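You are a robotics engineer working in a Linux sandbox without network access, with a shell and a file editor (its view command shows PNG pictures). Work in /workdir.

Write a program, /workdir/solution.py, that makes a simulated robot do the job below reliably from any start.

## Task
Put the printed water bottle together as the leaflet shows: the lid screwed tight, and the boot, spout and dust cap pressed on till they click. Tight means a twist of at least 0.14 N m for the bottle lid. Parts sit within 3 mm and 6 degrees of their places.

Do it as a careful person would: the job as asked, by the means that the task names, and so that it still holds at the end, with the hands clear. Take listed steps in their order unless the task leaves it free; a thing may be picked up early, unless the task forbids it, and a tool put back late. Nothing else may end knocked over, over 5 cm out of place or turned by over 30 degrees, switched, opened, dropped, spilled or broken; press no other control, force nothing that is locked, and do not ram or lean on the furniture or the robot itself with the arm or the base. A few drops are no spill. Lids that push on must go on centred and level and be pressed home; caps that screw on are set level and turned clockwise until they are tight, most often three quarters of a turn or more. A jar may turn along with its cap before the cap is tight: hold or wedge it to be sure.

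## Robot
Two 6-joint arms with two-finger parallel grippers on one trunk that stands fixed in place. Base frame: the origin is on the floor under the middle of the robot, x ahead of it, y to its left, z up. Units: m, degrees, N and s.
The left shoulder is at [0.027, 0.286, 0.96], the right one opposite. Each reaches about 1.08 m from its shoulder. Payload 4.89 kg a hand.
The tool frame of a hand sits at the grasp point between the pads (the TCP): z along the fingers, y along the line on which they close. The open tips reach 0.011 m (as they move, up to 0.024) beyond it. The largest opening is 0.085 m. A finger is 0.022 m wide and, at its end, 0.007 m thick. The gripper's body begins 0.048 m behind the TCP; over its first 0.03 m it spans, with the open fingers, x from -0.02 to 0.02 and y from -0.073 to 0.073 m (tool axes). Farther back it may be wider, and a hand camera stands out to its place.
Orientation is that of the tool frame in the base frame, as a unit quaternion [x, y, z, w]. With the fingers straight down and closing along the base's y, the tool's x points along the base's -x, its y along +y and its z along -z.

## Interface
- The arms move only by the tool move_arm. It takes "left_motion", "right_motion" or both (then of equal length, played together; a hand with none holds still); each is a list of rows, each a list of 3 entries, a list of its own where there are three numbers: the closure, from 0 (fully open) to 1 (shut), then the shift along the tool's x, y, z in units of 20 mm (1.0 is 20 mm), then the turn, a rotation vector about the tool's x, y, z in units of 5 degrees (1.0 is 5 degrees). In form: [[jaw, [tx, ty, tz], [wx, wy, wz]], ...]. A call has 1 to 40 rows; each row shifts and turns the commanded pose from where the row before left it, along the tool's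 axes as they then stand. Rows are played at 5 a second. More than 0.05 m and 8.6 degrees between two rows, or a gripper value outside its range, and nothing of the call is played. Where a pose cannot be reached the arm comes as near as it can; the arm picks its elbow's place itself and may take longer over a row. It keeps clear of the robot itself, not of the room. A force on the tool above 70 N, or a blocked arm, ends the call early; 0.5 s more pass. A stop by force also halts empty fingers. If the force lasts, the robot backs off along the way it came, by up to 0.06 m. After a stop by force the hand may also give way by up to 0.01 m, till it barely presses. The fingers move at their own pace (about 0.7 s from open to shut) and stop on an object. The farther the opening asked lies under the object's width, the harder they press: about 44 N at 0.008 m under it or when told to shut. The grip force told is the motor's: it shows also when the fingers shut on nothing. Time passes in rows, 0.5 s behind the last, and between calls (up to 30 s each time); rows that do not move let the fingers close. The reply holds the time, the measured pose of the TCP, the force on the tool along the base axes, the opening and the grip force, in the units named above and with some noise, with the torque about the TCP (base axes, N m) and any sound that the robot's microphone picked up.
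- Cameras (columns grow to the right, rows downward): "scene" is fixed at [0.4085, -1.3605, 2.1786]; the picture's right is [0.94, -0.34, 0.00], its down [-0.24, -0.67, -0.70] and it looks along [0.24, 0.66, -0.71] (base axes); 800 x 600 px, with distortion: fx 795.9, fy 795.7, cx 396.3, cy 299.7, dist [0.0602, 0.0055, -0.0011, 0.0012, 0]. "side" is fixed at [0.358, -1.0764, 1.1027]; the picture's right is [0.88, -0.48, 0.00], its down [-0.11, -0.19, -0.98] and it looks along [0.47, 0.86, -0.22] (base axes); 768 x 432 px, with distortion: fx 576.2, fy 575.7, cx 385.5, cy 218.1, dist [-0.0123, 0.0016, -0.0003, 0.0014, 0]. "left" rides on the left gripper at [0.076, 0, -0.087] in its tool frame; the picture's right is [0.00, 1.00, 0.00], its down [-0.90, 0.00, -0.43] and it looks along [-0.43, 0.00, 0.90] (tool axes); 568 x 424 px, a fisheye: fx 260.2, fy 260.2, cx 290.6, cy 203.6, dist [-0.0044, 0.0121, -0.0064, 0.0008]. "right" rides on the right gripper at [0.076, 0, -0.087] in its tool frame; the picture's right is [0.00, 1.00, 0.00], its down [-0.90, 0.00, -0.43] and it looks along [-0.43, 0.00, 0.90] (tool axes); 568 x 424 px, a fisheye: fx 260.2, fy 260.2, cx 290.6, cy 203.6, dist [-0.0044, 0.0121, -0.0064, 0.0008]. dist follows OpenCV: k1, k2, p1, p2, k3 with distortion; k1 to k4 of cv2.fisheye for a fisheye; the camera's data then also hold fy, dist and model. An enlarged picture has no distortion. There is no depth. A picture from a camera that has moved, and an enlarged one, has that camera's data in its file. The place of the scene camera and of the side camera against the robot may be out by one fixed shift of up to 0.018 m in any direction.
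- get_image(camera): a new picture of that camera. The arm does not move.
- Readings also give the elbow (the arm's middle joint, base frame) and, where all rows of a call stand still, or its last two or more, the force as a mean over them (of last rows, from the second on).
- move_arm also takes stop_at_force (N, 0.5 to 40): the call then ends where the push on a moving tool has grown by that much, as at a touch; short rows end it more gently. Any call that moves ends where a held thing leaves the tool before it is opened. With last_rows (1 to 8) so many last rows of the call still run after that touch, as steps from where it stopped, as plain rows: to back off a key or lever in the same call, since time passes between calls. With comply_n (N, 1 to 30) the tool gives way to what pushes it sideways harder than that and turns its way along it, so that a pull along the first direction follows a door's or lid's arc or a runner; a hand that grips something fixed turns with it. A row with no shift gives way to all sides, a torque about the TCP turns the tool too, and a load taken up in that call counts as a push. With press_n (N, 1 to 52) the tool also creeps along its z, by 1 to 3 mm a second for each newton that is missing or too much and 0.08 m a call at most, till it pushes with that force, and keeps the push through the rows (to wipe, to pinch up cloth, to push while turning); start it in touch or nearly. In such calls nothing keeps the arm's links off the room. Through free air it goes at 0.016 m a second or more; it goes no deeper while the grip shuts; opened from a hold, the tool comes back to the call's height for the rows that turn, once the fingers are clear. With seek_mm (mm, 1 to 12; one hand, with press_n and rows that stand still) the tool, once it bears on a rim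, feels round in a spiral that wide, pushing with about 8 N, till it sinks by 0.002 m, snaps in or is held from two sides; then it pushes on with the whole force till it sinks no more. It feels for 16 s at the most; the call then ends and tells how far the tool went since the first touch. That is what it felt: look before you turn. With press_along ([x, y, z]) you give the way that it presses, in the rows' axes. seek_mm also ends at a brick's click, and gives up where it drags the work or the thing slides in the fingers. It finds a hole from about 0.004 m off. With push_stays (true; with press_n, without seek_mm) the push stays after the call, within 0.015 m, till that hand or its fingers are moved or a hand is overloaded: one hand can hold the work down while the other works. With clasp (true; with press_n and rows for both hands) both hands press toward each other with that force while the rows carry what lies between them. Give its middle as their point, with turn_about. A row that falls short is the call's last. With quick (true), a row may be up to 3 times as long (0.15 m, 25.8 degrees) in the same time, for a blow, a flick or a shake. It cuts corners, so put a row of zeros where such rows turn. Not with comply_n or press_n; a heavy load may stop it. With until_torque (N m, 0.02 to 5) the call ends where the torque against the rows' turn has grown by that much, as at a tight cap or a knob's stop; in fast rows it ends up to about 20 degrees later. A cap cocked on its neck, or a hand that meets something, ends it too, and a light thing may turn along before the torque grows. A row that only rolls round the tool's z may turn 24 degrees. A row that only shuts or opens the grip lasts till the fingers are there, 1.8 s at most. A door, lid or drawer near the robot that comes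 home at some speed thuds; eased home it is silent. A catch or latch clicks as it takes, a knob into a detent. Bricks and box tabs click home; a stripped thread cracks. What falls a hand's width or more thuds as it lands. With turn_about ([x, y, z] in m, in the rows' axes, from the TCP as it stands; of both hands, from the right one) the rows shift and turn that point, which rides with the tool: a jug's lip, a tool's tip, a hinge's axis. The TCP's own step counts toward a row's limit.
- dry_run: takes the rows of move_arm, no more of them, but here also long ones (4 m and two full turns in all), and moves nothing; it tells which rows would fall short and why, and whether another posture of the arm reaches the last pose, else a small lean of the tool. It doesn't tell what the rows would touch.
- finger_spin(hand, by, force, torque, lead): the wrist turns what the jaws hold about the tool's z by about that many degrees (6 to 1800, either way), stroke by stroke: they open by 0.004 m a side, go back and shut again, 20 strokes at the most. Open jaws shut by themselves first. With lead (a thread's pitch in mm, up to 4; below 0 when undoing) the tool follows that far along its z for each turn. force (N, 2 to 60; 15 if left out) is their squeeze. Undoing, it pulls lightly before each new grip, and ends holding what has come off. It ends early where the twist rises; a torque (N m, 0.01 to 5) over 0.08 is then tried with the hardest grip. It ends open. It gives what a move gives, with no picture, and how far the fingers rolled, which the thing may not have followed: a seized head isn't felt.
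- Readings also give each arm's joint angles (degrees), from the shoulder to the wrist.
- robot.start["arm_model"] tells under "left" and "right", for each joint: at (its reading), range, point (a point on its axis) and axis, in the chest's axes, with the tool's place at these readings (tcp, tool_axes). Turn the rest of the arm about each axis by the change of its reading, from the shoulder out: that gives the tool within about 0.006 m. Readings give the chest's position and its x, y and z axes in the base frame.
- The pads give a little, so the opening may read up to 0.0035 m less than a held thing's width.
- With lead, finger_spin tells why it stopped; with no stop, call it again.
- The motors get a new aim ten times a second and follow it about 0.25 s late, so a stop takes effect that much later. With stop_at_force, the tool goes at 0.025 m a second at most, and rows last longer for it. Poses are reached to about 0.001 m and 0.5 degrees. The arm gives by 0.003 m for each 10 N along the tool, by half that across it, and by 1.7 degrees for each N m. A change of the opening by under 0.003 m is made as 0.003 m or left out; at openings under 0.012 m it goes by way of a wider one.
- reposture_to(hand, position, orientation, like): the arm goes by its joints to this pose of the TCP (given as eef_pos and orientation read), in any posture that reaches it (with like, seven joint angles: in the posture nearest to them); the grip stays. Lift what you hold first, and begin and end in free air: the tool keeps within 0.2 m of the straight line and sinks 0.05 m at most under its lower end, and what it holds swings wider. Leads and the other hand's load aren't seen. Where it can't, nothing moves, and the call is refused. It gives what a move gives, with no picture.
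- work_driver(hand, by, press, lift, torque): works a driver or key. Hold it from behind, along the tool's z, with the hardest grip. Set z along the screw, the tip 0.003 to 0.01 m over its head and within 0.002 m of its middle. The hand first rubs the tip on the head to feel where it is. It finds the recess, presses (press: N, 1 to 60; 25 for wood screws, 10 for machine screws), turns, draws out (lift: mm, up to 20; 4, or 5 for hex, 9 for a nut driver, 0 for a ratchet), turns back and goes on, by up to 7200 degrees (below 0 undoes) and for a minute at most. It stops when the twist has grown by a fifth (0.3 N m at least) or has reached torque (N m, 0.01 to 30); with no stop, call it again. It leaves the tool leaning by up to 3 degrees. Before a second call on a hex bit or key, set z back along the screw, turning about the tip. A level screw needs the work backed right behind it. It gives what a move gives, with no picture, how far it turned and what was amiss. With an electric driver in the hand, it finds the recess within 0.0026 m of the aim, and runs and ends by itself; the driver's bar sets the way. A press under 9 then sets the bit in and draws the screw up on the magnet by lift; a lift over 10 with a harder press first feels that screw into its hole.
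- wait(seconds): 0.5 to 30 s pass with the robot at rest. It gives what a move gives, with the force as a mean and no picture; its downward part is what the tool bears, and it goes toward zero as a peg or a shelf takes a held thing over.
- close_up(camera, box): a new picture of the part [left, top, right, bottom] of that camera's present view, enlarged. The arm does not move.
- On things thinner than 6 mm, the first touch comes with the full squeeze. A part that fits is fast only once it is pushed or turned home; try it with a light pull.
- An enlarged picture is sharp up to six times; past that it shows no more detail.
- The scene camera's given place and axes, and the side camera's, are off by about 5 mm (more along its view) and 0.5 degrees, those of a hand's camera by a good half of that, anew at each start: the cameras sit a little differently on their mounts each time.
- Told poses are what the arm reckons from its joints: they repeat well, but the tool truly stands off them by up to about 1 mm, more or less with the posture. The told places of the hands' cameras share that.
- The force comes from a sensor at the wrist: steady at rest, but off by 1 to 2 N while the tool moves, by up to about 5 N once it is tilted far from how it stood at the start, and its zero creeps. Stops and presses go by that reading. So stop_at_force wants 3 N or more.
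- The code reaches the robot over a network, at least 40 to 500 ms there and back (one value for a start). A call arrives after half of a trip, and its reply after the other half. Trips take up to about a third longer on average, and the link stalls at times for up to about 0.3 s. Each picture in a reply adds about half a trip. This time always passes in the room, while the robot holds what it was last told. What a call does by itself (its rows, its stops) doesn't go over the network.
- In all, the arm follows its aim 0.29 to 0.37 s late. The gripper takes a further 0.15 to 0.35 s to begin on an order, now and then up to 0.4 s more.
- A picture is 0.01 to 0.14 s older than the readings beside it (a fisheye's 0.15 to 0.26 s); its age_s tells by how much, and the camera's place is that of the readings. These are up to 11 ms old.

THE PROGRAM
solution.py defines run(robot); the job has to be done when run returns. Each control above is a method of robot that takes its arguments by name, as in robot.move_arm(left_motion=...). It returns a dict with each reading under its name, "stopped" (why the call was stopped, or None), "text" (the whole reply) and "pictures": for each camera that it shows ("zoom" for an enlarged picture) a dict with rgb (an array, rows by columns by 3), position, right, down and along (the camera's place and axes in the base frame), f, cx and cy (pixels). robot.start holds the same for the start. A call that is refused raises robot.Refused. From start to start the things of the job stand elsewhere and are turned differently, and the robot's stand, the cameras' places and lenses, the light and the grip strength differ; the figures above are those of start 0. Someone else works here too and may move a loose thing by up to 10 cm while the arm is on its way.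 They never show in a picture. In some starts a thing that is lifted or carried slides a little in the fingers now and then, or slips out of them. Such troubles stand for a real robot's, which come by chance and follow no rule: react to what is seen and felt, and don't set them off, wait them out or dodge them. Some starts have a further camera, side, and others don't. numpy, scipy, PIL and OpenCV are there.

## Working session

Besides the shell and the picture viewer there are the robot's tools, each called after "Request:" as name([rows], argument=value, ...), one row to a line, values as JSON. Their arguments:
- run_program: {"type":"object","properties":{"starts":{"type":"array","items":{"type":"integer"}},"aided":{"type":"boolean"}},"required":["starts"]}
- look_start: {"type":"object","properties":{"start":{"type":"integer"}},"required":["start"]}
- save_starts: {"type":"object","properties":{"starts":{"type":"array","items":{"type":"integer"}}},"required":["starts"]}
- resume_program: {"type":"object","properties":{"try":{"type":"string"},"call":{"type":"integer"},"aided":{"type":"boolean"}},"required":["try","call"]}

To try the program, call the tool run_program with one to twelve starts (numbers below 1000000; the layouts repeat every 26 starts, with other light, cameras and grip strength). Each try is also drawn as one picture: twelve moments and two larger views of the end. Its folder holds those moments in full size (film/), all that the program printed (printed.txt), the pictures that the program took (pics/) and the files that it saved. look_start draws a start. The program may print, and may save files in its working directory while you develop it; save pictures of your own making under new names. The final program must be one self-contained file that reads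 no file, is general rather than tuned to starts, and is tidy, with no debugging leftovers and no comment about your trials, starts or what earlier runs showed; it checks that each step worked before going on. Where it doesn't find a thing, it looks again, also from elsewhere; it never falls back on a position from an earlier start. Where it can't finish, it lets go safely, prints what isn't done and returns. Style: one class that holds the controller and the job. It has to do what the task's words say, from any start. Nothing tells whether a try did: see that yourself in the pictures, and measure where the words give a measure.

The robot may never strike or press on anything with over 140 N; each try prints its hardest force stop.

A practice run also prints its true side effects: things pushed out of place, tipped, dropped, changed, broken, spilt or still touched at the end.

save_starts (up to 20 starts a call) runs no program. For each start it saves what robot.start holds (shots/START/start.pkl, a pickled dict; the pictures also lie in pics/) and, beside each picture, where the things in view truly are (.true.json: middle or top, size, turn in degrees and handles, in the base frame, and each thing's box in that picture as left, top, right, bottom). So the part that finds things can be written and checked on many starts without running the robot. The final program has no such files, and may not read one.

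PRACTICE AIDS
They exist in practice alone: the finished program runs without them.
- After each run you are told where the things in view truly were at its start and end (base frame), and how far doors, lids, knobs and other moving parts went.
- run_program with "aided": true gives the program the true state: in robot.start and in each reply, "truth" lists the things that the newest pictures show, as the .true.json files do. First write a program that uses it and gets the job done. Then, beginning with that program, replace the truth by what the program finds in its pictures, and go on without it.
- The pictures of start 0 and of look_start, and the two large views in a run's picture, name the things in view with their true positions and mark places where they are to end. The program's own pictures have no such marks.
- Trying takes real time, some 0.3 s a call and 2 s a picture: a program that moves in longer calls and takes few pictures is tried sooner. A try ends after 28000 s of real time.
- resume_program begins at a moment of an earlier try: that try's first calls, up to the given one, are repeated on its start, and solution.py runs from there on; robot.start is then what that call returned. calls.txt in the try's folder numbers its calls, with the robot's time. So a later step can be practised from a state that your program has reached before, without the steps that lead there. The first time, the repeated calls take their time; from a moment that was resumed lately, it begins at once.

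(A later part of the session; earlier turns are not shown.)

```bash
cd /workdir && cat src/c_sight.py src/d_arms.py
```

```text
# ---------------------------------------------------------------- seeing

MOUNT_PLAY = np.repeat([3 * MM, np.radians(0.3)], 3)


def corrected(view, fix):
    """The view after a small shift and turn of its camera, both along the tool's axes."""
    return changed(view, eye=view.eye + view.tool @ fix[:3], axes=turn(view.tool @ fix[3:]) @ view.axes)


def project(view, points):
    q = (points - view.eye) @ view.axes
    return q[..., :2] / np.maximum(q[..., 2:], MM) * view.f + view.centre


def on_plane(view, pixel, z):
    """Where the ray through a pixel meets the level plane at height z."""
    ray = view.axes @ np.append((pixel - view.centre) / view.f, 1)
    return view.eye + ray * (z - view.eye[2]) / min(ray[2], -0.05)


def pick(image, pixels, outside=0):
    """The image's values at the nearest pixels."""
    columns, rows = np.moveaxis(np.round(pixels).astype(int), -1, 0)
    inside = (columns >= 0) & (rows >= 0) & (columns < image.shape[1]) & (rows < image.shape[0])
    return np.where(inside, image[rows * inside, columns * inside], outside)


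def colour_maps(view, colour):
    """How much each pixel has a colour, and the tint that goes with it."""
    if colour not in view.maps:
        red, green, blue = np.moveaxis(view.logs, 2, 0)
        tint = np.clip(view.logs @ TINTS.get(colour, STILL), -1.5, 3)
        view.maps[colour] = np.dstack([COLOURS[colour](green - red, blue - green), tint]).astype(np.float32)
    return view.maps[colour]


def colour_map(view, colour):
    return colour_maps(view, colour)[..., 0]


def cast(section, eye, rays):
    """The distance along each ray to a body of revolution, all in the body's own frame."""
    (r0, z0), (r1, z1) = section[:-1].T, section[1:].T
    z1 = np.where(np.abs(z1 - z0) < 1e-6, z0 + 1e-6, z1)
    slope = (r1 - r0) / (z1 - z0)
    rise = rays[:, 2:]
    radius, growth = r0 + slope * (eye[2] - z0), slope * rise
    a = (rays[:, :2] ** 2).sum(1, keepdims=True) - growth ** 2
    b = rays[:, :2] @ eye[:2, None] - radius * growth
    c = eye[:2] @ eye[:2] - radius ** 2
    with np.errstate(invalid="ignore", divide="ignore"):
        root = np.sqrt(b * b - a * c)
        far = np.stack([(-b - root) / a, (-b + root) / a])
        share = (eye[2] + far * rise - z0) / (z1 - z0)
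        return np.where((far > 0) & (share >= 0) & (share <= 1), far, np.inf).min((0, 2))


def outline(part, base, axis, view, gap):
    """Points, a gap apart, on the edges that the view shows of a part whose bottom is at base.

    With each comes the direction across the edge, and whether it lies on the silhouette.
    """
    axes, section = frame(axis), part.section
    eye = (view.eye - base) @ axes
    steps = np.diff(section, axis=0)
    normals = unit(steps[:, ::-1] * [1, -1])
    away, bearing = max(np.hypot(*eye[:2]), 1e-6), np.arctan2(eye[1], eye[0])
    found = []
    for corner, step, before, after in zip(section, steps, np.roll(normals, 1, 0), normals):
        radius, z = corner
        if radius > 0:
            phi = np.linspace(0, 2 * np.pi, int(2 * np.pi * radius / gap) + 4, endpoint=False)
            sight = np.column_stack([away * np.cos(phi - bearing) - radius, np.full(len(phi), eye[2] - z)])
            facing = (sight @ before > 0).astype(int) + (sight @ after > 0)
            convex = before[0] * after[1] > before[1] * after[0]
            found += [(p, *corner, *(before + after), 0, 0, 1)
                      for p in phi[((facing == 1) & convex) | ((facing == 2) & (before @ after < 0.6))]]
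        if after[0] > 0.05:
            cosine = (radius - after[1] / after[0] * (eye[2] - z)) / away
            count = min(int(length(step) / gap + 0.5), 28) * (abs(cosine) < 1)
            found += [(bearing + side * np.arccos(cosine), *(corner + step * (i + 0.5) / count), *after, *step, 0)
                      for i in range(count) for side in (-1, 1)]
    found = np.array(found)
    radial = heading(np.degrees(found[:, 0]))
    points, out, along = (radial * found[:, [i]] + UP * found[:, [i + 1]] for i in (1, 3, 5))
    sight = points + 0.05 * MM * unit(out) - eye
    across = unit(np.cross(along + np.cross(UP, radial) * found[:, [7]], sight))
    across *= np.where((across * out).sum(1, keepdims=True) < 0, -1, 1)
    seen = cast(section, eye, unit(sight)) > length(sight) - 0.3 * MM
    points, across = points[seen], across[seen]
    rim = np.isinf(cast(section, eye, unit(points + 0.25 * MM * across - eye)))
    return Rec(points=base + points @ axes.T, across=across @ axes.T, rim=rim, height=points[:, 2])


def hidden(points, view, thing):
    axes, sight = frame(thing.axis), points - view.eye
    return cast(thing.part.section, (view.eye - thing.base) @ axes, unit(sight) @ axes) < length(sight) - MM


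def match(part, base, axis, view, reach, gap):
    """Looks for the edge in the picture that belongs to each point of a part's outline.

    Gives the points, the directions across their edges, how far off the edges lie that way
    (within reach, in m), how clear they are, from 0 to 1, and how much each of them counts.
    """
    line = outline(part, base, axis, view, gap)
    pixels = project(view, line.points)
    keep = pick(view.open, pixels, False)
    if part is STRAW and axis[2] > 0.9:                 # a straw that stands is stuck in something
        keep &= line.height > BLOCK.height
    for thing in view.things:
        if thing.part is not part:
            keep &= ~hidden(line.points, view, thing)
    line, pixels = Rec(**{name: values[keep] for name, values in vars(line).items()}), pixels[keep]
    points, across, rim = line.points, line.across, line.rim
    tip = max(1, part.height / part.radius / 3)         # the few points on a slender part's end count more
    weight = np.where(rim, 1, 0.5) * np.where(line.height < MM, tip, 1)
    if not len(points):
        return changed(line, off=np.zeros(0), clear=np.zeros(0), weight=weight)
    pixel = length(base + axis * part.height / 2 - view.eye) / view.f
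    step = max(pixel, reach / 24)
    count = max(2, int(reach / step + 0.5))
    stride = (project(view, points + step * across) - pixels)[:, None]
    places = pixels[:, None] + np.arange(-count - 4, count + 5)[:, None] * stride
    aside = unit(stride[..., ::-1] * [1, -1]) * np.clip(gap / pixel / 3, 1, 4)
    places = np.concatenate([places - aside, places, places + aside]).astype(np.float32)

    def strips(image):
        values = cv2.remap(image, places[..., 0], places[..., 1], cv2.INTER_LINEAR, borderMode=cv2.BORDER_REPLICATE)
        return values.reshape(3, len(points), places.shape[1], -1).mean(0)

    light, tone = strips(view.image), strips(colour_maps(view, part.colour))
    slope = length(light[:, 5:-3] - light[:, 3:-5]) / (length(light[:, 4:-4]) + 30)
    drop = np.clip((tone[:, :-8] + tone[:, 2:-6] - tone[:, 6:-2] - tone[:, 8:]).max(2) / 1.2, 0, 1)
    by_colour = rim & ((line.height < 0.1) | (part is not BOTTLE))
    clear = ramp(slope, 0.015, 0.07) * np.where(by_colour[:, None], drop, 1)
    left, middle, right = slope[:, :-2], slope[:, 1:-1], slope[:, 2:]
    peak = (left - right) / np.minimum(2 * (left + right) - 4 * middle, -1e-6)
    spots = np.arange(1 - count, count) + np.clip(peak, -0.5, 0.5)
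    clear = clear[:, 1:-1] * ((middle >= left) & (middle >= right))
    best = np.arange(len(points)), np.argmax(clear * (1 + middle) * np.exp(-(spots / count) ** 2), 1)
    return changed(line, off=spots[best] * step, clear=clear[best], weight=weight)


def solve(rows, offs, weights, stiffness, drift, scale):
    """The robust least-squares step for rows @ step = offs, on springs that have drifted so far."""
    step = np.zeros(len(stiffness))
    for soft in (4 * scale, 2 * scale, scale, scale):
        weighed = rows.T * weights / (1 + ((rows @ step - offs) / soft) ** 2) ** 2
        step = np.linalg.solve(weighed @ rows + np.diag(stiffness), weighed @ offs - stiffness * drift)
    return step


def fit(part, base, axis, views, reaches, gap=2 * MM, give=(0.02, 0.02, 0.02, 30), loose=False):
    """Moves a part till its outline lies on the edges in the views.

    The reaches (mm) are those of the successive searches. Springs hold the part near the pose given:
    give is how far it may be expected to move along x, y and z (m) and to tilt (degrees). With loose,
    the error of the camera's mount is fitted too.
    """
    axes, first = frame(axis), base + axis * part.height / 2
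    middle, drift = first, np.zeros(11)
    spread = np.array([*give[:3], *np.radians([give[3]] * 2), *(MOUNT_PLAY * (1 if loose else 1e-3))])
    for reach in np.array(reaches) * MM:
        found = []
        for view in (corrected(view, drift[5:]) for view in views):
            edges = match(part, middle - axis * part.height / 2, axis, view, reach, gap)
            rows = np.hstack([edges.across, np.cross(edges.points - middle, edges.across) @ axes[:, :2],
                              -edges.across @ view.tool, np.cross(view.eye - edges.points, edges.across) @ view.tool])
            found.append((rows, edges.rim, edges.off, edges.clear, edges.weight))
        rows, rim, off, clear, weight = map(np.concatenate, zip(*found))
        weights = clear * weight * np.where(rim | (reach < 2.6 * MM), 1, 0.1)
        drift = drift + solve(rows, off, weights, (0.4 * reach / spread) ** 2, drift, reach / 4)
        middle, axis = first + drift[:3], turn(axes[:, :2] @ drift[3:5]) @ axes[:, 2]
    hit = clear * (np.abs(off) < 0.5 * reach)
    return Rec(part=part, base=middle - axis * part.height / 2, axis=axis, middle=middle, fix=drift[5:],
               share=hit[rim].sum() / (rim.sum() + 5), score=((hit - 0.45) * weight).sum() * gap)


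def best_of(poses):
    return max(poses, key=lambda pose: pose.score)


def refine(pose, views, loose):
    """The exact pose near a rough one. Where the outline fits badly, it is tried from poses round about."""
    def fitted(base, axis):
        return fit(pose.part, base, axis, views, (8, 5, 3, 2, 1.5, 1.2), 1.5 * MM, loose=loose)

    best = fitted(pose.base, pose.axis)
    if 2 < angle(best.axis, UP) < 45:
        best = best_of([best, fitted(best.base, UP), fitted(best.middle - UP * pose.part.height / 2, UP)])
    for shift in np.vstack([np.eye(3), -np.eye(3)]) * 8 * MM:
        if 0.2 < best.share < 0.65:
            best = best_of([best, fitted(best.base + shift, UP if angle(best.axis, UP) < 8 else best.axis)])
    return best


def fit_in_hand(held, grip, view):
    """The pose of a held part, from a view in the tool's frame. It may have swung on the pads, or sunk between them."""
    part, give, reaches = held.part, (3 * MM, MM, 2 * MM), (10, 7, 5, 3, 2, 1.5, 1)
    if part is STRAW and grip.tilt:                     # from its side, a thin tube hardly shows how far away it is
        return fit(part, held.base, held.axis, [view], reaches, 1.5 * MM, (3 * MM, MM, 0.05 * MM, 0.05))
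    starts = [(held.base, held.axis)] + [(grip.base - view.tool[2] * sunk, grip.axis) for sunk in (0.013, 0.026)]
    starts += [(grip.pivot + swing @ (grip.base - grip.pivot), swing @ grip.axis)
               for swing in (turn(LEFT * np.radians(degrees)) for degrees in (6, -6, 14, -14, 24, -24))]
    poses = [fit(part, *start, [view], reaches, 1.5 * MM, (*give, 6)) for start in starts]
    poses += [fit(part, grip.base, grip.axis, [view], (3, 2, 1.5, 1), 1.5 * MM, (*give, tilt)) for tilt in (0.3, 6)]
    return max(poses, key=lambda pose: pose.score - 3 * MM * min(angle(pose.axis, grip.axis), 8)
               - 2 * length(pose.middle - held.middle))


def patches(part, views, table):
    """Patches of a part's colour and of about its size, the likeliest first, as (view, pixel, place)."""
    found, slack = [], np.log(8 if part is BOTTLE else 3.5)
    for view in views:
        mask = (colour_map(view, part.colour) > 0.5) & view.open
        mask = cv2.morphologyEx(mask.astype(np.uint8), cv2.MORPH_CLOSE, np.ones((5, 5)))
        _, _, stats, pixels = cv2.connectedComponentsWithStats(mask)
        for area, pixel in zip(stats[1:, cv2.CC_STAT_AREA], pixels[1:]):
            place = on_plane(view, pixel, table + 0.008 + part.height / 2)
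            misfit = abs(np.log(area * (length(place - view.eye) / view.f) ** 2 / part.patch))
            if misfit < slack:
                found.append((misfit + angle(place - view.eye, -UP) / 40, view, pixel, place))
    return [entry[1:] for entry in sorted(found, key=lambda entry: entry[0])]


def identify(part, view, pixel, views, table):
    """The pose of a part that best explains the patch at this pixel of a view."""
    lying = 16 if part.height > 0.1 else 8
    axes = [UP, *heading(np.arange(lying) * 360 / lying)]
    if part in (BOOT, LID, SPOUT, CAP):
        axes += [-UP, *unit(UP + 0.4 * heading(np.arange(4) * 90))]
    size, tries = max(part.radius, part.height / 3) / MM, []
    for axis in axes:
        middle = on_plane(view, pixel, table + 0.006 + half_height(part, axis))
        tries.append(fit(part, middle - axis * part.height / 2, axis, views, (0.7 * size, 0.5 * size, 8, 5, 3), 5 * MM,
                         give=(0.05, 0.05, 0.01, 25)))
    tries.sort(key=lambda pose: -pose.score)
    return best_of(fit(part, pose.base, pose.axis, views, (5, 3, 2, 2)) for pose in tries[:4])


def candidates(part, views, level, most):
    """Poses at which the views may show a part that rests at about this level, the likeliest first."""
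    places, poses = [], []
    for view, pixel, place in patches(part, views, level):
        if len(places) < most and all(length(place - other) > 0.035 for other in places):
            places.append(place)
            near = [other for other in views if other.hand == view.hand and pick(other.open, project(other, place))]
            near.sort(key=lambda other: length(other.eye - place))
            pose = identify(part, view, pixel, near[:2] or [view], level)
            pose.share *= 1 - 0.5 * ramp(abs(lowest(pose) - level - BOARD), 0.014, 0.028)
            poses.append(pose)
    return sorted(poses, key=lambda pose: -pose.share)


def eye_heading(loop, views):
    """The direction in which the eye of the carry loop stands out."""
    around = heading(np.arange(0, 360, 5)) @ frame(loop.axis).T
    points = loop.middle + around[:, None] * EYE_OUT + around[::4] * EYE_RADIUS
    return around[np.argmax(sum(pick(colour_map(view, LOOP.colour), project(view, points)).sum(1) for view in views))]


# ---------------------------------------------------------------- the arms

WIDE = 0.085                                    # the largest opening


def read_arm(start, name):
    """An arm's joints and its camera's mount and lens, from what the robot tells at the start."""
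    model, shot = start["arm_model"][name], start["pictures"][name]
    chest, axes = np.array(start["chest position"]), np.array(start["chest axes"])
    used = np.any(model["axis"], 1)
    arm = Rec(name=name, used=used, at=np.radians(model["at"])[used], range=np.radians(model["range"])[used],
              point=chest + np.array(model["point"])[used] @ axes, axis=unit(np.array(model["axis"])[used] @ axes),
              tcp=chest + np.array(model["tcp"]) @ axes,
              tool=frame(np.array(model["tool_axes"][2]) @ axes, np.array(model["tool_axes"][0]) @ axes),
              opening=WIDE, fix=np.zeros(6), calibrated=False, white=None,
              f=shot["f"], centre=np.array([shot["cx"], shot["cy"]]), size=shot["rgb"].shape[1::-1])
    arm.wrist = arm.point[4] + arm.axis[4] * ((arm.tcp - arm.point[4]) @ arm.axis[4])
    arm.eye = (np.array(shot["position"]) - arm.tcp) @ arm.tool
    arm.mount = arm.tool.T @ frame(shot["along"], np.array(shot["right"]))
    return arm


def forward(arm, joints):
    """The tool's place and axes, and the places of the joints, at these joint angles."""
    axes, shift, places = np.eye(3), STILL, []
    for point, axis, change in zip(arm.point, arm.axis, joints - arm.at):
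        places.append(axes @ point + shift)
        axes = axes @ turn(axis * change)
        shift = places[-1] - axes @ point
    return axes @ arm.tcp + shift, axes @ arm.tool, np.array(places)


def inverse(arm, place, axes):
    """Joint angles for a pose, with the elbow up and the wrist as at the start; None if out of reach."""
    point, axis = arm.point, arm.axis
    whole = axes @ arm.tool.T
    wrist = place + whole @ (arm.wrist - arm.tcp)
    out, was = flat(wrist - point[0]), flat(arm.wrist - point[0])
    aside = was @ axis[1]
    if length(out) < 2 * abs(aside) or abs(unit(np.cross(out, UP)) @ axes[:, 2]) > 0.8:
        return None
    q0 = angle_about(axis[0], unit(was - aside * axis[1]) * np.sqrt(out @ out - aside ** 2) + aside * axis[1], out)
    back = turn(-axis[0] * q0)
    wrist, whole = point[0] + back @ (wrist - point[0]), back @ whole
    second = unit(np.cross(axis[1], whole @ axis[5])) * np.sign(np.cross(axis[1], axis[5]) @ axis[4])
    pitch = angle_about(axis[1], axis[4], second)
    plane = np.eye(3) - np.outer(axis[1], axis[1])
    goal = plane @ (wrist - turn(axis[1] * pitch) @ (arm.wrist - point[3]) - point[1])
    upper, fore = plane @ (point[2] - point[1]), plane @ (point[3] - point[2])
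    bend = (goal @ goal - upper @ upper - fore @ fore) / (2 * length(upper) * length(fore))
    if abs(bend) > 1:
        return None
    q2 = np.arccos(bend) - angle_about(axis[1], upper, fore)
    q1 = angle_about(axis[1], upper + turn(axis[1] * q2) @ fore, goal)
    whole = turn(-axis[1] * pitch) @ whole
    q4 = angle_about(axis[4], axis[5], whole @ axis[5])
    q5 = angle_about(axis[5], axis[4], turn(-axis[4] * q4) @ whole @ axis[4])
    joints = arm.at + [q0, q1, q2 * (axis[2] @ axis[1]), (pitch - q1 - q2) * (axis[3] @ axis[1]), q4, q5]
    middle, half = arm.range.mean(1), np.diff(arm.range)[:, 0] / 2
    joints = (joints - middle + np.pi) % (2 * np.pi) - np.pi + middle
    return joints if np.all(np.abs(joints - middle) < half - np.radians([3, 3, 10, 3, 3, 3])) else None


def rows_between(poses):
    """The shifts and turns, along the tool's own axes, that lead through the poses."""
    return [((b[0] - a[0]) @ a[1], turn_vector(a[1].T @ b[1])) for a, b in zip(poses, poses[1:])]


def joint_path(arm, way, pace):
    """Joint angles that lead from the first of the way through the others, at this share of the full speed."""
    path = list(way[:1])
    for goal in way[1:]:
        count, worst = 0, 1.001
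        while worst > 1:
            count = max(count + 1, int(count * worst))
            leg = np.linspace(path[-1], goal, count + 1)
            worst = max(max(length(shift) / 0.044, length(swing) / np.radians(8)) / pace
                        for shift, swing in rows_between([forward(arm, joints) for joints in leg]))
        if worst > 0.01:
            path += list(leg[1:])
    return path[1:]


def box_points(low, high, gap):
    sides = [np.linspace(a, b, int(abs(b - a) / gap) + 2) for a, b in zip(low, high)]
    return np.stack(np.meshgrid(*sides), -1).reshape(-1, 3) * MM


@lru_cache(None)
def hand_boxes(opening):
    """Points that fill the boxes round a hand at this opening (mm): fingers, palm, camera and wrist."""
    tip, y = tip_reach(opening * MM) / MM, opening / 2
    finger = [box_points((-11, y, tip - 38), (11, y + 7.5, tip), 8),
              box_points((-14, y + 3, tip - 44), (14, y + 15, tip - 6), 10),
              box_points((-20, y + 5, -48), (20, y + 27, tip - 32), 14)]
    return [*finger, *(box * [1, -1, 1] for box in finger), box_points((-20, -73, -80), (20, 73, -48), 16),
            box_points((35, -24, -130), (100, 24, -68), 18), box_points((-45, -45, -200), (38, 45, -78), 24)]


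def hand_points(opening):
    return np.vstack(hand_boxes(round(opening / MM)))
```

```bash
cd /workdir && sed -n 1,420p src/e_job.py
```

```text
# ---------------------------------------------------------------- the job

CELL = 4 * MM                                   # of the map of the bench
CELLS = np.stack(np.meshgrid(np.arange(0.5, 1.15, CELL), np.arange(-0.85, 0.7, CELL), [0]), -1)[:, :, 0]
WORK_SPOT = np.array([0.75, 0, 0])              # both arms reach about here from all sides
SAFE = 0.195                                    # nothing loose stands this high on the bench
STAND_OFF = 0.055
CLEARANCE = 0.024                               # of a load on its way
PUSHES = (14, 26, 38, 50)                       # N
TWIST = 0.35                                    # N m; the lid is tight from 0.14 on
PECKS = np.array([(0, 0), (2, 0), (-2, 0), (0, 1.8), (0, -1.8), (4, 0), (-4, 0)]) * MM


class Assembler:
    """The controller of the two arms, and the job.

    A step that fails raises RuntimeError; the part is then looked for anew and tried again.
    """

    def __init__(self, robot):
        self.robot, self.state = robot, robot.start
        self.arms = [read_arm(robot.start, name) for name in ("left", "right")]
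        self.table = 0.74                       # a bench's usual height, till this one is measured
        self.boards = self.seen = np.zeros(CELLS.shape[:2], bool)
        self.edge = np.zeros(3)                 # how far out the parts lie; the tote and the leaflet stand beyond
        self.blocks = []                        # the straw's stand
        self.guesses = {}                       # by name, where each loose part may be, the likeliest first
        self.mounted, self.foot = [], None      # the parts that are together, and where they stand
        self.held = self.grip = None            # the part in the hand, in the tool's frame, and how it is held
        self.clicks, self.tight = 0, False      # how many parts have clicked home, and whether the lid is tight
        self.forced = False                     # whether the present part has had the full push
        self.doubt = 0                          # how much chance goes into the choice of a grip
        self.random = np.random.default_rng(0)

    # ------------------------------------------------------------ moving

    def call(self, control, **arguments):
        """Works a control of the robot, and listens for parts that click home or pop off."""
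        try:
            reply = getattr(self.robot, control)(**arguments)
        except self.robot.Refused as refusal:
            raise RuntimeError(f"the robot refused a move ({refusal})") from None
        heard = str(reply.get("heard"))
        self.clicks += heard.count("snap") - heard.count("pop")
        return reply

    def reading(self, name):
        return np.array(self.state[f"{self.arm.name}_{name}"])

    def pose(self):
        return self.reading("eef_pos"), Rotation.from_quat(self.reading("orientation")).as_matrix()

    def joints(self):
        return np.radians(self.reading("joint angles"))[self.arm.used]

    def play(self, rows, rest=0, **options):
        """Plays shifts and turns, then rows at rest. Tells why they were stopped, if they were."""
        jaw = float(np.clip(1 - self.arm.opening / WIDE, 0, 1))
        rows = [[jaw, (shift / 0.02).tolist(), (np.degrees(swing) / 5).tolist()]
                for shift, swing in rows + [(STILL, STILL)] * rest]
        for first in range(0, len(rows), 40):
            self.state = self.call("move_arm", **{self.arm.name + "_motion": rows[first:first + 40]}, **options)
            stopped = self.state["stopped"] or ""
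            if self.held and ("left the tool" in stopped or self.reading("width") < self.grip.ask + MM):
                self.note_slip()
            if stopped:
                return stopped
        return None

    def note_slip(self):
        """Expects the part under the hand, on the stack or the bench, and ends the step."""
        pose, self.held = from_tool(self.held, *self.pose()), None
        part, below = pose.part, flat(pose.middle) + UP * self.table
        self.guesses[part.name] = [pose_of(part, below)]
        if self.mounted and length(below - self.foot) < 0.03:
            self.guesses[part.name].insert(0, pose_of(part, self.foot + UP * part.seat))
        raise RuntimeError(f"the {part.name} slipped out of the fingers")

    def set_jaws(self, opening):
        self.arm.opening = opening
        self.play([], rest=1)

    def line(self, place, axes, step=0.03, **options):
        start, start_axes = self.pose()
        swing = turn_vector(start_axes.T @ axes)
        count = int(max(length(place - start) / step, length(swing) / np.radians(8))) + 1
        poses = [(start + (place - start) * share, start_axes @ turn(swing * share))
                 for share in np.linspace(0, 1, count + 1)]
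        return self.play(rows_between(poses), **options)

    def settle(self, place, axes):
        """Brings the tool to a pose close by, as exactly as the joints allow."""
        for _ in range(3):
            if length(flat(place - self.pose()[0])) < 0.35 * MM:
                break
            self.line(place, axes, rest=1)

    def feel(self, place, axes, step=0.002):
        """Goes toward a pose till a second touch bears out the first. Tells whether the tool met something."""
        for _ in range(4):
            before = self.pose()[0]
            if not self.line(place, axes, step, stop_at_force=4):
                return False
            if length(self.pose()[0] - before) < 1.2 * MM:
                break
        return True

    def back_off(self, far=STAND_OFF):
        place, axes = self.pose()
        self.line(*self.within_reach(place - axes[:, 2] * far, axes))

    def within_reach(self, place, axes):
        """The pose, drawn toward the shoulder as far as the arm needs."""
        for shift in np.arange(0, 0.3, 0.005):
            nearer = place + unit(flat(self.arm.point[0] - place)) * shift
            if inverse(self.arm, nearer, axes) is not None:
                return nearer, axes
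        raise RuntimeError("a place is out of reach")

    def homeward(self, place):
        """The heading from a place to the shoulder."""
        return np.degrees(np.arctan2(*(self.arm.point[0] - place)[1::-1]))

    def stack(self):
        return [pose_of(part, self.foot + UP * part.seat) for part in self.mounted]

    def things(self, but=None):
        """All that the hand has to keep clear of."""
        corner = flat(self.edge) + UP * self.table
        walls = [pose_of(TOTE, corner + LEFT * (0.05 + TOTE.radius)),
                 pose_of(LEAFLET, corner + AHEAD * (0.1 + LEAFLET.radius))] if self.edge.any() else []
        loose = [poses[0] for poses in self.guesses.values() if poses]
        return [thing for thing in walls + self.blocks + self.stack() + loose if thing.part is not but]

    def gaps(self, joints, body, things):
        """How far the wrist and the points of a body on the tool stay above the bench, and from the things."""
        place, axes, places = forward(self.arm, joints)
        points = np.vstack([place + body @ axes.T, places[3:]])
        bulk = np.append(np.zeros(len(body)), [0.06] * 3)
        floor = self.table + BOARD * pick(self.boards, (points - CELLS[0, 0])[:, :2] / CELL)
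        return (points[:, 2] - bulk - floor).min(), min([1] + [(distance(t, points) - bulk).min() for t in things])

    def sunk(self, way, body, things):
        """The way, lowered all along as far as it stays clear, so that what slips from the hand doesn't fall far."""
        start, room = self.pose()[0], self.gaps(self.joints(), body, things)[1] - 2 * MM
        columns = [[joints] for joints in way]
        for column in columns:
            place, axes, _ = forward(self.arm, column[0])
            wanted = CLEARANCE, np.clip(room + length(flat(place - start)) / 4, 2 * MM, CLEARANCE)
            for depth in np.arange(0.005, 0.3, 0.005):
                joints = inverse(self.arm, place - UP * depth, axes)
                if joints is None or np.less(self.gaps(joints, body, things), wanted).any():
                    break
                column.append(joints)
        return [column[min(map(len, columns[max(i - 1, 0):i + 2])) - 1] for i, column in enumerate(columns)]

    def route(self, place, axes, low):
        """A clear way to a pose, high over everything or else as low as can be. A load goes slowly.

        Gives the poses that lead to above the place, those that lead down to it, and whether the way is tight.
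        """
        arm, pace = self.arm, 1 / 3 if self.held else 1
        body = np.vstack([hand_points(arm.opening), *([skin(self.held)] if self.held else [])])
        ends = [(end, tool, end[2] + (body @ tool[2]).min()) for end, tool in (self.pose(), (place, axes))]
        things, routes, start, goal = self.things(), [], self.joints(), inverse(arm, place, axes)
        if goal is None:
            raise RuntimeError("a place is out of reach")
        for height in (0.04, 0.08, 0.12, 0.16, 0.2) if low else (SAFE, SAFE + 0.05):
            level = max(self.table + height, ends[0][2] if self.held else 0)
            up, over = (inverse(arm, *self.within_reach(end + UP * max(0, level - bottom), tool))
                        for end, tool, bottom in ends)
            gaps = np.array([min(self.gaps(joints, body, things))
                             for joints in joint_path(arm, [start, up, over, goal], 1) or [goal]])
            routes.append((((1 - np.minimum(gaps / 0.03, 1)) ** 2).sum() + 2 * height, gaps.min(), [up, over]))
            if gaps.min() > 0.03:
                break
        _, gap, way = min(routes, key=lambda route: route[0])
        if self.held:
            way = self.sunk(way[:1] + joint_path(arm, way, pace), body, things)
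        across = joint_path(arm, [start, *way], pace)
        path = across + joint_path(arm, [way[-1], goal], pace)
        poses = [forward(arm, joints)[:2] for joints in path[:-1]] + [(place, axes)]
        return poses[:len(across)], poses[len(across):], gap <= 0

    def travel(self, place, axes, low=False, may_land=False):
        """Goes to a pose, feeling its way where it is tight and as it comes down. Tells whether it landed early."""
        across, descent, tight = self.route(place, axes, low or bool(self.held))
        if across and self.play(rows_between([self.pose(), *across]), rest=0 if descent else 2,
                                **({"stop_at_force": 8} if tight else {})):
            raise RuntimeError("the arm met something on its way")
        landed = descent and self.play(rows_between([self.pose(), *descent]), rest=2, stop_at_force=8)
        if length(self.pose()[0] - place) > 0.01 and not (landed and may_land):
            raise RuntimeError("the arm didn't get to its place")
        return landed

    def park(self):
        self.arm.opening = WIDE
        self.travel(np.array([0.5, 1.2 * self.arm.point[0, 1], self.table + 0.3]), down(180))

    def use(self, arm):
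        if arm is not self.arm:
            self.park()
            self.arm = arm

    def other_arm(self):
        return self.arms[self.arm is self.arms[0]]

    # ------------------------------------------------------------ looking

    def snap(self, target, radius):
        """An enlarged view round a place, from the hand's camera."""
        arm, (place, axes) = self.arm, self.pose()
        ray = ((target - place) @ axes - arm.eye) @ arm.mount
        spot = arm.centre + arm.f * unit(ray[:2]) * np.arctan2(length(ray[:2]), ray[2])
        spot = np.clip(spot, 20, np.array(arm.size) - 20)
        half = max(47, arm.f * np.arcsin(min(0.7, radius / length(ray))))
        box = np.round([*np.maximum(spot - half, 0), *np.minimum(spot + half, arm.size)]).astype(int)
        shot = self.call("close_up", camera=arm.name, box=box.tolist())["pictures"]["zoom"]
        image = cv2.GaussianBlur(shot["rgb"].astype(np.float32), (0, 0), 0.9)
        if arm.white is None:
            arm.white = np.median(image.reshape(-1, 3), 0)
        view = corrected(Rec(hand=arm.name, place=place, tool=axes, eye=np.array(shot["position"]),
                             axes=frame(shot["along"], np.array(shot["right"])), f=shot["f"],
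                             centre=np.array([shot["cx"], shot["cy"]]), image=image, maps={},
                             logs=np.log(image / arm.white + 0.04), things=self.blocks + self.stack()), arm.fix)
        mask = np.pad(np.ones(np.subtract(image.shape[:2], 12), np.uint8), 6)
        for points in hand_boxes(round(self.reading("width") / MM))[:7]:
            corners = np.clip(project(view, place + points @ axes.T), -9999, 9999).astype(np.int32)
            cv2.fillConvexPoly(mask, cv2.convexHull(corners), 0)
        view.open = mask > 0
        return view

    def survey(self, parts):
        """Looks over the whole bench with both hands, maps the boards and notes where the parts may be."""
        views, x = [], 0.8 - 0.07 * self.random.random() * min(self.doubt, 1)
        for arm in (self.arm, self.other_arm()):
            self.use(arm)
            arm.opening = WIDE
            for y in (0.06, 0.24, 0.42) if arm.name == "left" else (-0.08, -0.26, -0.44, -0.62):
                self.travel(np.array([x, y, self.table + 0.3]), down(180))
                views.append(self.snap(np.array([x, y, self.table]), 0.2))
        pixels = [project(view, CELLS + UP * (self.table + BOARD / 2)) for view in views]
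        seen = sum(pick(view.open, spots) for view, spots in zip(views, pixels))
        wood = sum(pick(colour_map(view, "wood") * view.open, spots) for view, spots in zip(views, pixels))
        wood = cv2.morphologyEx((wood > 0.4 * seen).astype(np.uint8), cv2.MORPH_OPEN, np.ones((5, 5)))
        self.seen, self.boards = seen > 0, cv2.dilate(wood, np.ones((3, 3))) > 0
        found = [pose for part in parts for pose in candidates(part, views, self.table, 5) if self.is_likely(pose)]
        for part in parts:
            self.guesses[part.name] = [
                pose for pose in found if pose.part is part and not any(
                    other.part.colour == part.colour and other.share > pose.share
                    and length(other.middle - pose.middle) < 0.025 for other in found)]
            for pose in self.guesses[part.name][:1]:
                self.note_surroundings(pose)

    def note_surroundings(self, pose):
        """Notes what a part's place tells of the things round it."""
        self.edge = np.maximum(self.edge, pose.middle)
        if pose.part is STRAW and pose.axis[2] > 0.9 and not self.on_stack(pose):
            self.blocks = [pose_of(BLOCK, flat(pose.middle) + UP * (self.table + BOARD))]

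    def is_likely(self, pose):
        """Whether a pose seen from afar is worth a closer look, and isn't that of a part already in place."""
        return pose.share > 0.15 and 0.55 < pose.middle[0] < 1.08 and not (self.mounted and self.on_stack(pose))

    def look(self, guess, again=True):
        """The exact pose of a part near where it is guessed to be, seen from several sides; None if it isn't there."""
        part, views = guess.part, []
        far = [length(flat(guess.middle - arm.point[0])) - 0.07 * (arm is self.arm and self.on_stack(guess))
               for arm in self.arms]
        self.use(self.arms[np.argmin(far + 0.1 * min(self.doubt, 2) * self.random.random(2))])
        self.arm.opening = WIDE
        above = flat(guess.middle) + UP * (self.table + SAFE + 0.012)
        loose = not self.arm.calibrated
        for offset in (-35, 35, 90, -90):
            self.travel(*self.within_reach(above, down(self.homeward(above) + offset)))
            views.append(self.snap(guess.middle, max(part.girth, part.height / 2) + 0.025))
            if len(views) > 1:
                pose = refine(guess, views, loose)
                if pose.share < 0.75 or angle(pose.axis, UP) > 5:
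                    others = candidates(part, views, lowest(guess), 2)
                    pose = best_of([pose, *(refine(other, views, loose) for other in others)])
                sunken = self.foot is not None and lowest(pose) < self.table - 0.009
                if pose.share > (0.55 if len(views) < 4 else 0.4) and not sunken:
                    if again and length(pose.middle - guess.middle) > 0.018:
                        return self.look(pose, again=False)
                    return changed(self.right_way_up(pose, views) if part is CAP else pose, views=views)
                if not patches(part, views, lowest(guess)):
                    break
        return None

    def right_way_up(self, cap, views):
        """From above, the cap looks much the same either way up, but only one way does it rest on something."""
        def merit(pose):
            height = lowest(pose) - self.table
            board = BOARD * pick(self.boards, (skin(pose) - CELLS[0, 0])[:, :2] / CELL).any()
            astray = 0 if self.on_stack(pose) else max(0, -height - 2 * MM, height - board - 2 * MM)
            return pose.score + 10 * MM * pose.axis[2] - 12 * astray

        twin = pose_of(CAP, cap.base + cap.axis * (CAP.height - 7 * MM), -cap.axis)
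        return max(cap, refine(twin, views, False), key=merit)

    def look_about(self, guess):
        """Looks for a part where it is guessed to be, and then round that place."""
        pose = self.look(guess)
        if pose is None:
            for other in candidates(guess.part, [self.snap(guess.middle, 0.2)], lowest(guess), 2):
                if pose is None and self.is_likely(other) and length(other.middle - guess.middle) > 0.012:
                    pose = self.look(other)
        return pose

    def locate(self, part):
        """Finds a part: where it was last seen or put, else anywhere on the bench."""
        for _ in range(4):
            for guess in self.guesses.get(part.name, [])[:3]:
                pose = self.look_about(guess)
                if pose:
                    for name, others in self.guesses.items():
                        self.guesses[name] = [other for other in others if distance(pose, other.middle[None]) > 0.01]
                    self.guesses[part.name] = [pose]
                    self.note_surroundings(pose)
                    return pose
            self.survey([part])
            self.doubt += 0.5
        raise LookupError(f"the {part.name} can't be found")

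    def choose_work_spot(self):
        """Finds a free place for the job, and feels how high the bench is there."""
        self.table = lowest(self.locate(BOOT))
        spot = self.free_spots(None, WORK_SPOT, self.arms)[0]
        self.arm.opening = 0
        place, axes = spot + UP * tip_reach(0), down(self.homeward(spot))
        self.travel(place + UP * 0.015, axes)
        if not self.feel(place - UP * 0.02, axes):
            raise RuntimeError("the bench isn't where it seems to be")
        self.table = self.pose()[0][2] - tip_reach(0)
        self.back_off()
        self.foot = flat(self.free_spots(BOOT, WORK_SPOT, self.arms)[0]) + UP * self.table

    def calibrate(self):
        """Measures how the hand's camera sits on its mount, from views all round the boot."""
        views, self.arm.opening = [], WIDE
        for yaw, tilt, height in ((130, 0, 0.05), (70, 20, 0.08), (60, 0, 0.2), (0, 0, 0.05), (-70, -20, 0.08),
                                  (-110, 0, 0.2)):
            axes = down(self.homeward(self.foot) + yaw) @ turn(LEFT * np.radians(tilt))
            self.travel(*self.within_reach(self.foot - axes[:, 2] * height, axes), low=True)
            views.append(self.snap(self.foot + UP * BOOT.height / 2, 0.048))
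        boot = fit(BOOT, self.foot, UP, views, (10, 7, 4, 2.5, 1.5, 1, 0.7), 1.5 * MM, (0.05, 0.05, 1e-5, 0.01), True)
        if boot.share < 0.55:
            raise RuntimeError("the boot isn't where it was put")
        self.arm.fix, self.arm.calibrated, self.foot = boot.fix, True, boot.base

    def measure_held(self):
        """Measures how the part lies in the hand. Tells how far it has slid down between the pads."""
        part, grip = self.held.part, self.grip
        if part is BOOT or self.reading("width") < grip.width - 4 * MM:     # rubber that is squeezed out of shape
            return 0
        view = self.snap(from_tool(self.held, *self.pose()).middle, max(part.radius, part.height / 2) + 0.016)
        view = changed(view, eye=(view.eye - view.place) @ view.tool, axes=view.tool.T @ view.axes, things=[])
        pose = fit_in_hand(self.held, grip, view)
        if pose.share > 0.3:
            self.held = pose
        pinched = (grip.pivot - grip.base) @ grip.axis
        return (grip.base - self.held.base + (grip.axis - self.held.axis) * pinched) @ view.tool[2]

    # ------------------------------------------------------------ picking up and putting down

    def free_spots(self, part, near, arms, shun=None):
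        """Places on the bare bench that these arms reach at ease, well away from a shunned one, the best first."""
        taken = self.boards | ~self.seen
        cells = CELLS + UP * self.table
        for thing in self.things(but=part):
            spread = thing.part.girth + thing.part.height / 2 * length(flat(thing.axis))
            taken |= (length(flat(cells - thing.middle)) < spread) & (not self.on_stack(thing))
        room = cv2.distanceTransform((~taken).astype(np.uint8), cv2.DIST_L2, 5) * CELL
        cost = length(flat(cells - near)) + 10 * np.maximum(0.085 - room, 0) + 10 * np.maximum(0.71 - cells[..., 0], 0)
        cost += 10 * np.maximum(np.max([length(flat(cells - arm.point[0])) for arm in arms], 0) - 0.82, 0)
        if shun is not None:
            cost += 10 * np.maximum(0.17 - length(flat(cells - shun)), 0)
        spots = []
        for _ in range(3):
            spots.append(cells[np.unravel_index(np.argmin(cost), cost.shape)])
            cost += length(cells - spots[-1]) < 0.06
        return spots

    def plan_put(self, part, held, opening, spots):
        """How to put a held part down as upright as can be, as (cost, the tool's pose); or None."""
        body = np.vstack([hand_points(opening), hand_points(min(2 * part.radius, opening))])
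        things, plans = self.things(but=part), []
        rights_itself = 0.85 * np.degrees(np.arctan2(part.radius, part.height / 2)) - 6
        for lean in (lean for lean in (0, 12, 25, 45, 90) if lean == 90 or lean < rights_itself):
            for rank, spot in enumerate(spots):
                for yaw in range(-150, 180, 30):
                    side = heading(self.homeward(spot) + yaw - 90)
                    axis = turn(side * np.radians(np.copysign(lean, -held.axis[0]))) @ UP
                    base = spot - flat(axis) * part.height / 2
                    base = base + UP * (self.table - lowest(pose_of(part, base, axis)))
                    place, axes = tool_pose(held, base, axis, side)
                    joints = inverse(self.arm, place, axes)
                    if joints is None or inverse(self.arm, place + UP * 0.04 - axes[:, 2] * STAND_OFF, axes) is None:
                        continue
                    above, beside = self.gaps(joints, body, things)
                    drop = max(0, 0.5 * MM - above)
                    if drop < 6 * MM and beside > 0.01:
                        cost = lean / 15 + drop / (5 * MM) + (angle(axes[:, 2], -UP) / 60) ** 2 + rank * 0.3
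                        cost += ramp(beside, 0.04, 0.01) + 0.5 * abs(joints[5]) / np.pi
                        plans.append((cost - 0.5 * axis @ heading(self.homeward(spot)), (place + UP * drop, axes)))
                if plans:
                    return min(plans, key=lambda plan: plan[0])
        return None

    def put_spots(self, pose):
        if pose.part is BOOT:
            return [self.foot]
        return self.free_spots(pose.part, (2 * pose.middle + self.foot) / 3, [self.arm], shun=self.foot)

    def is_final(self, part, grip):
```

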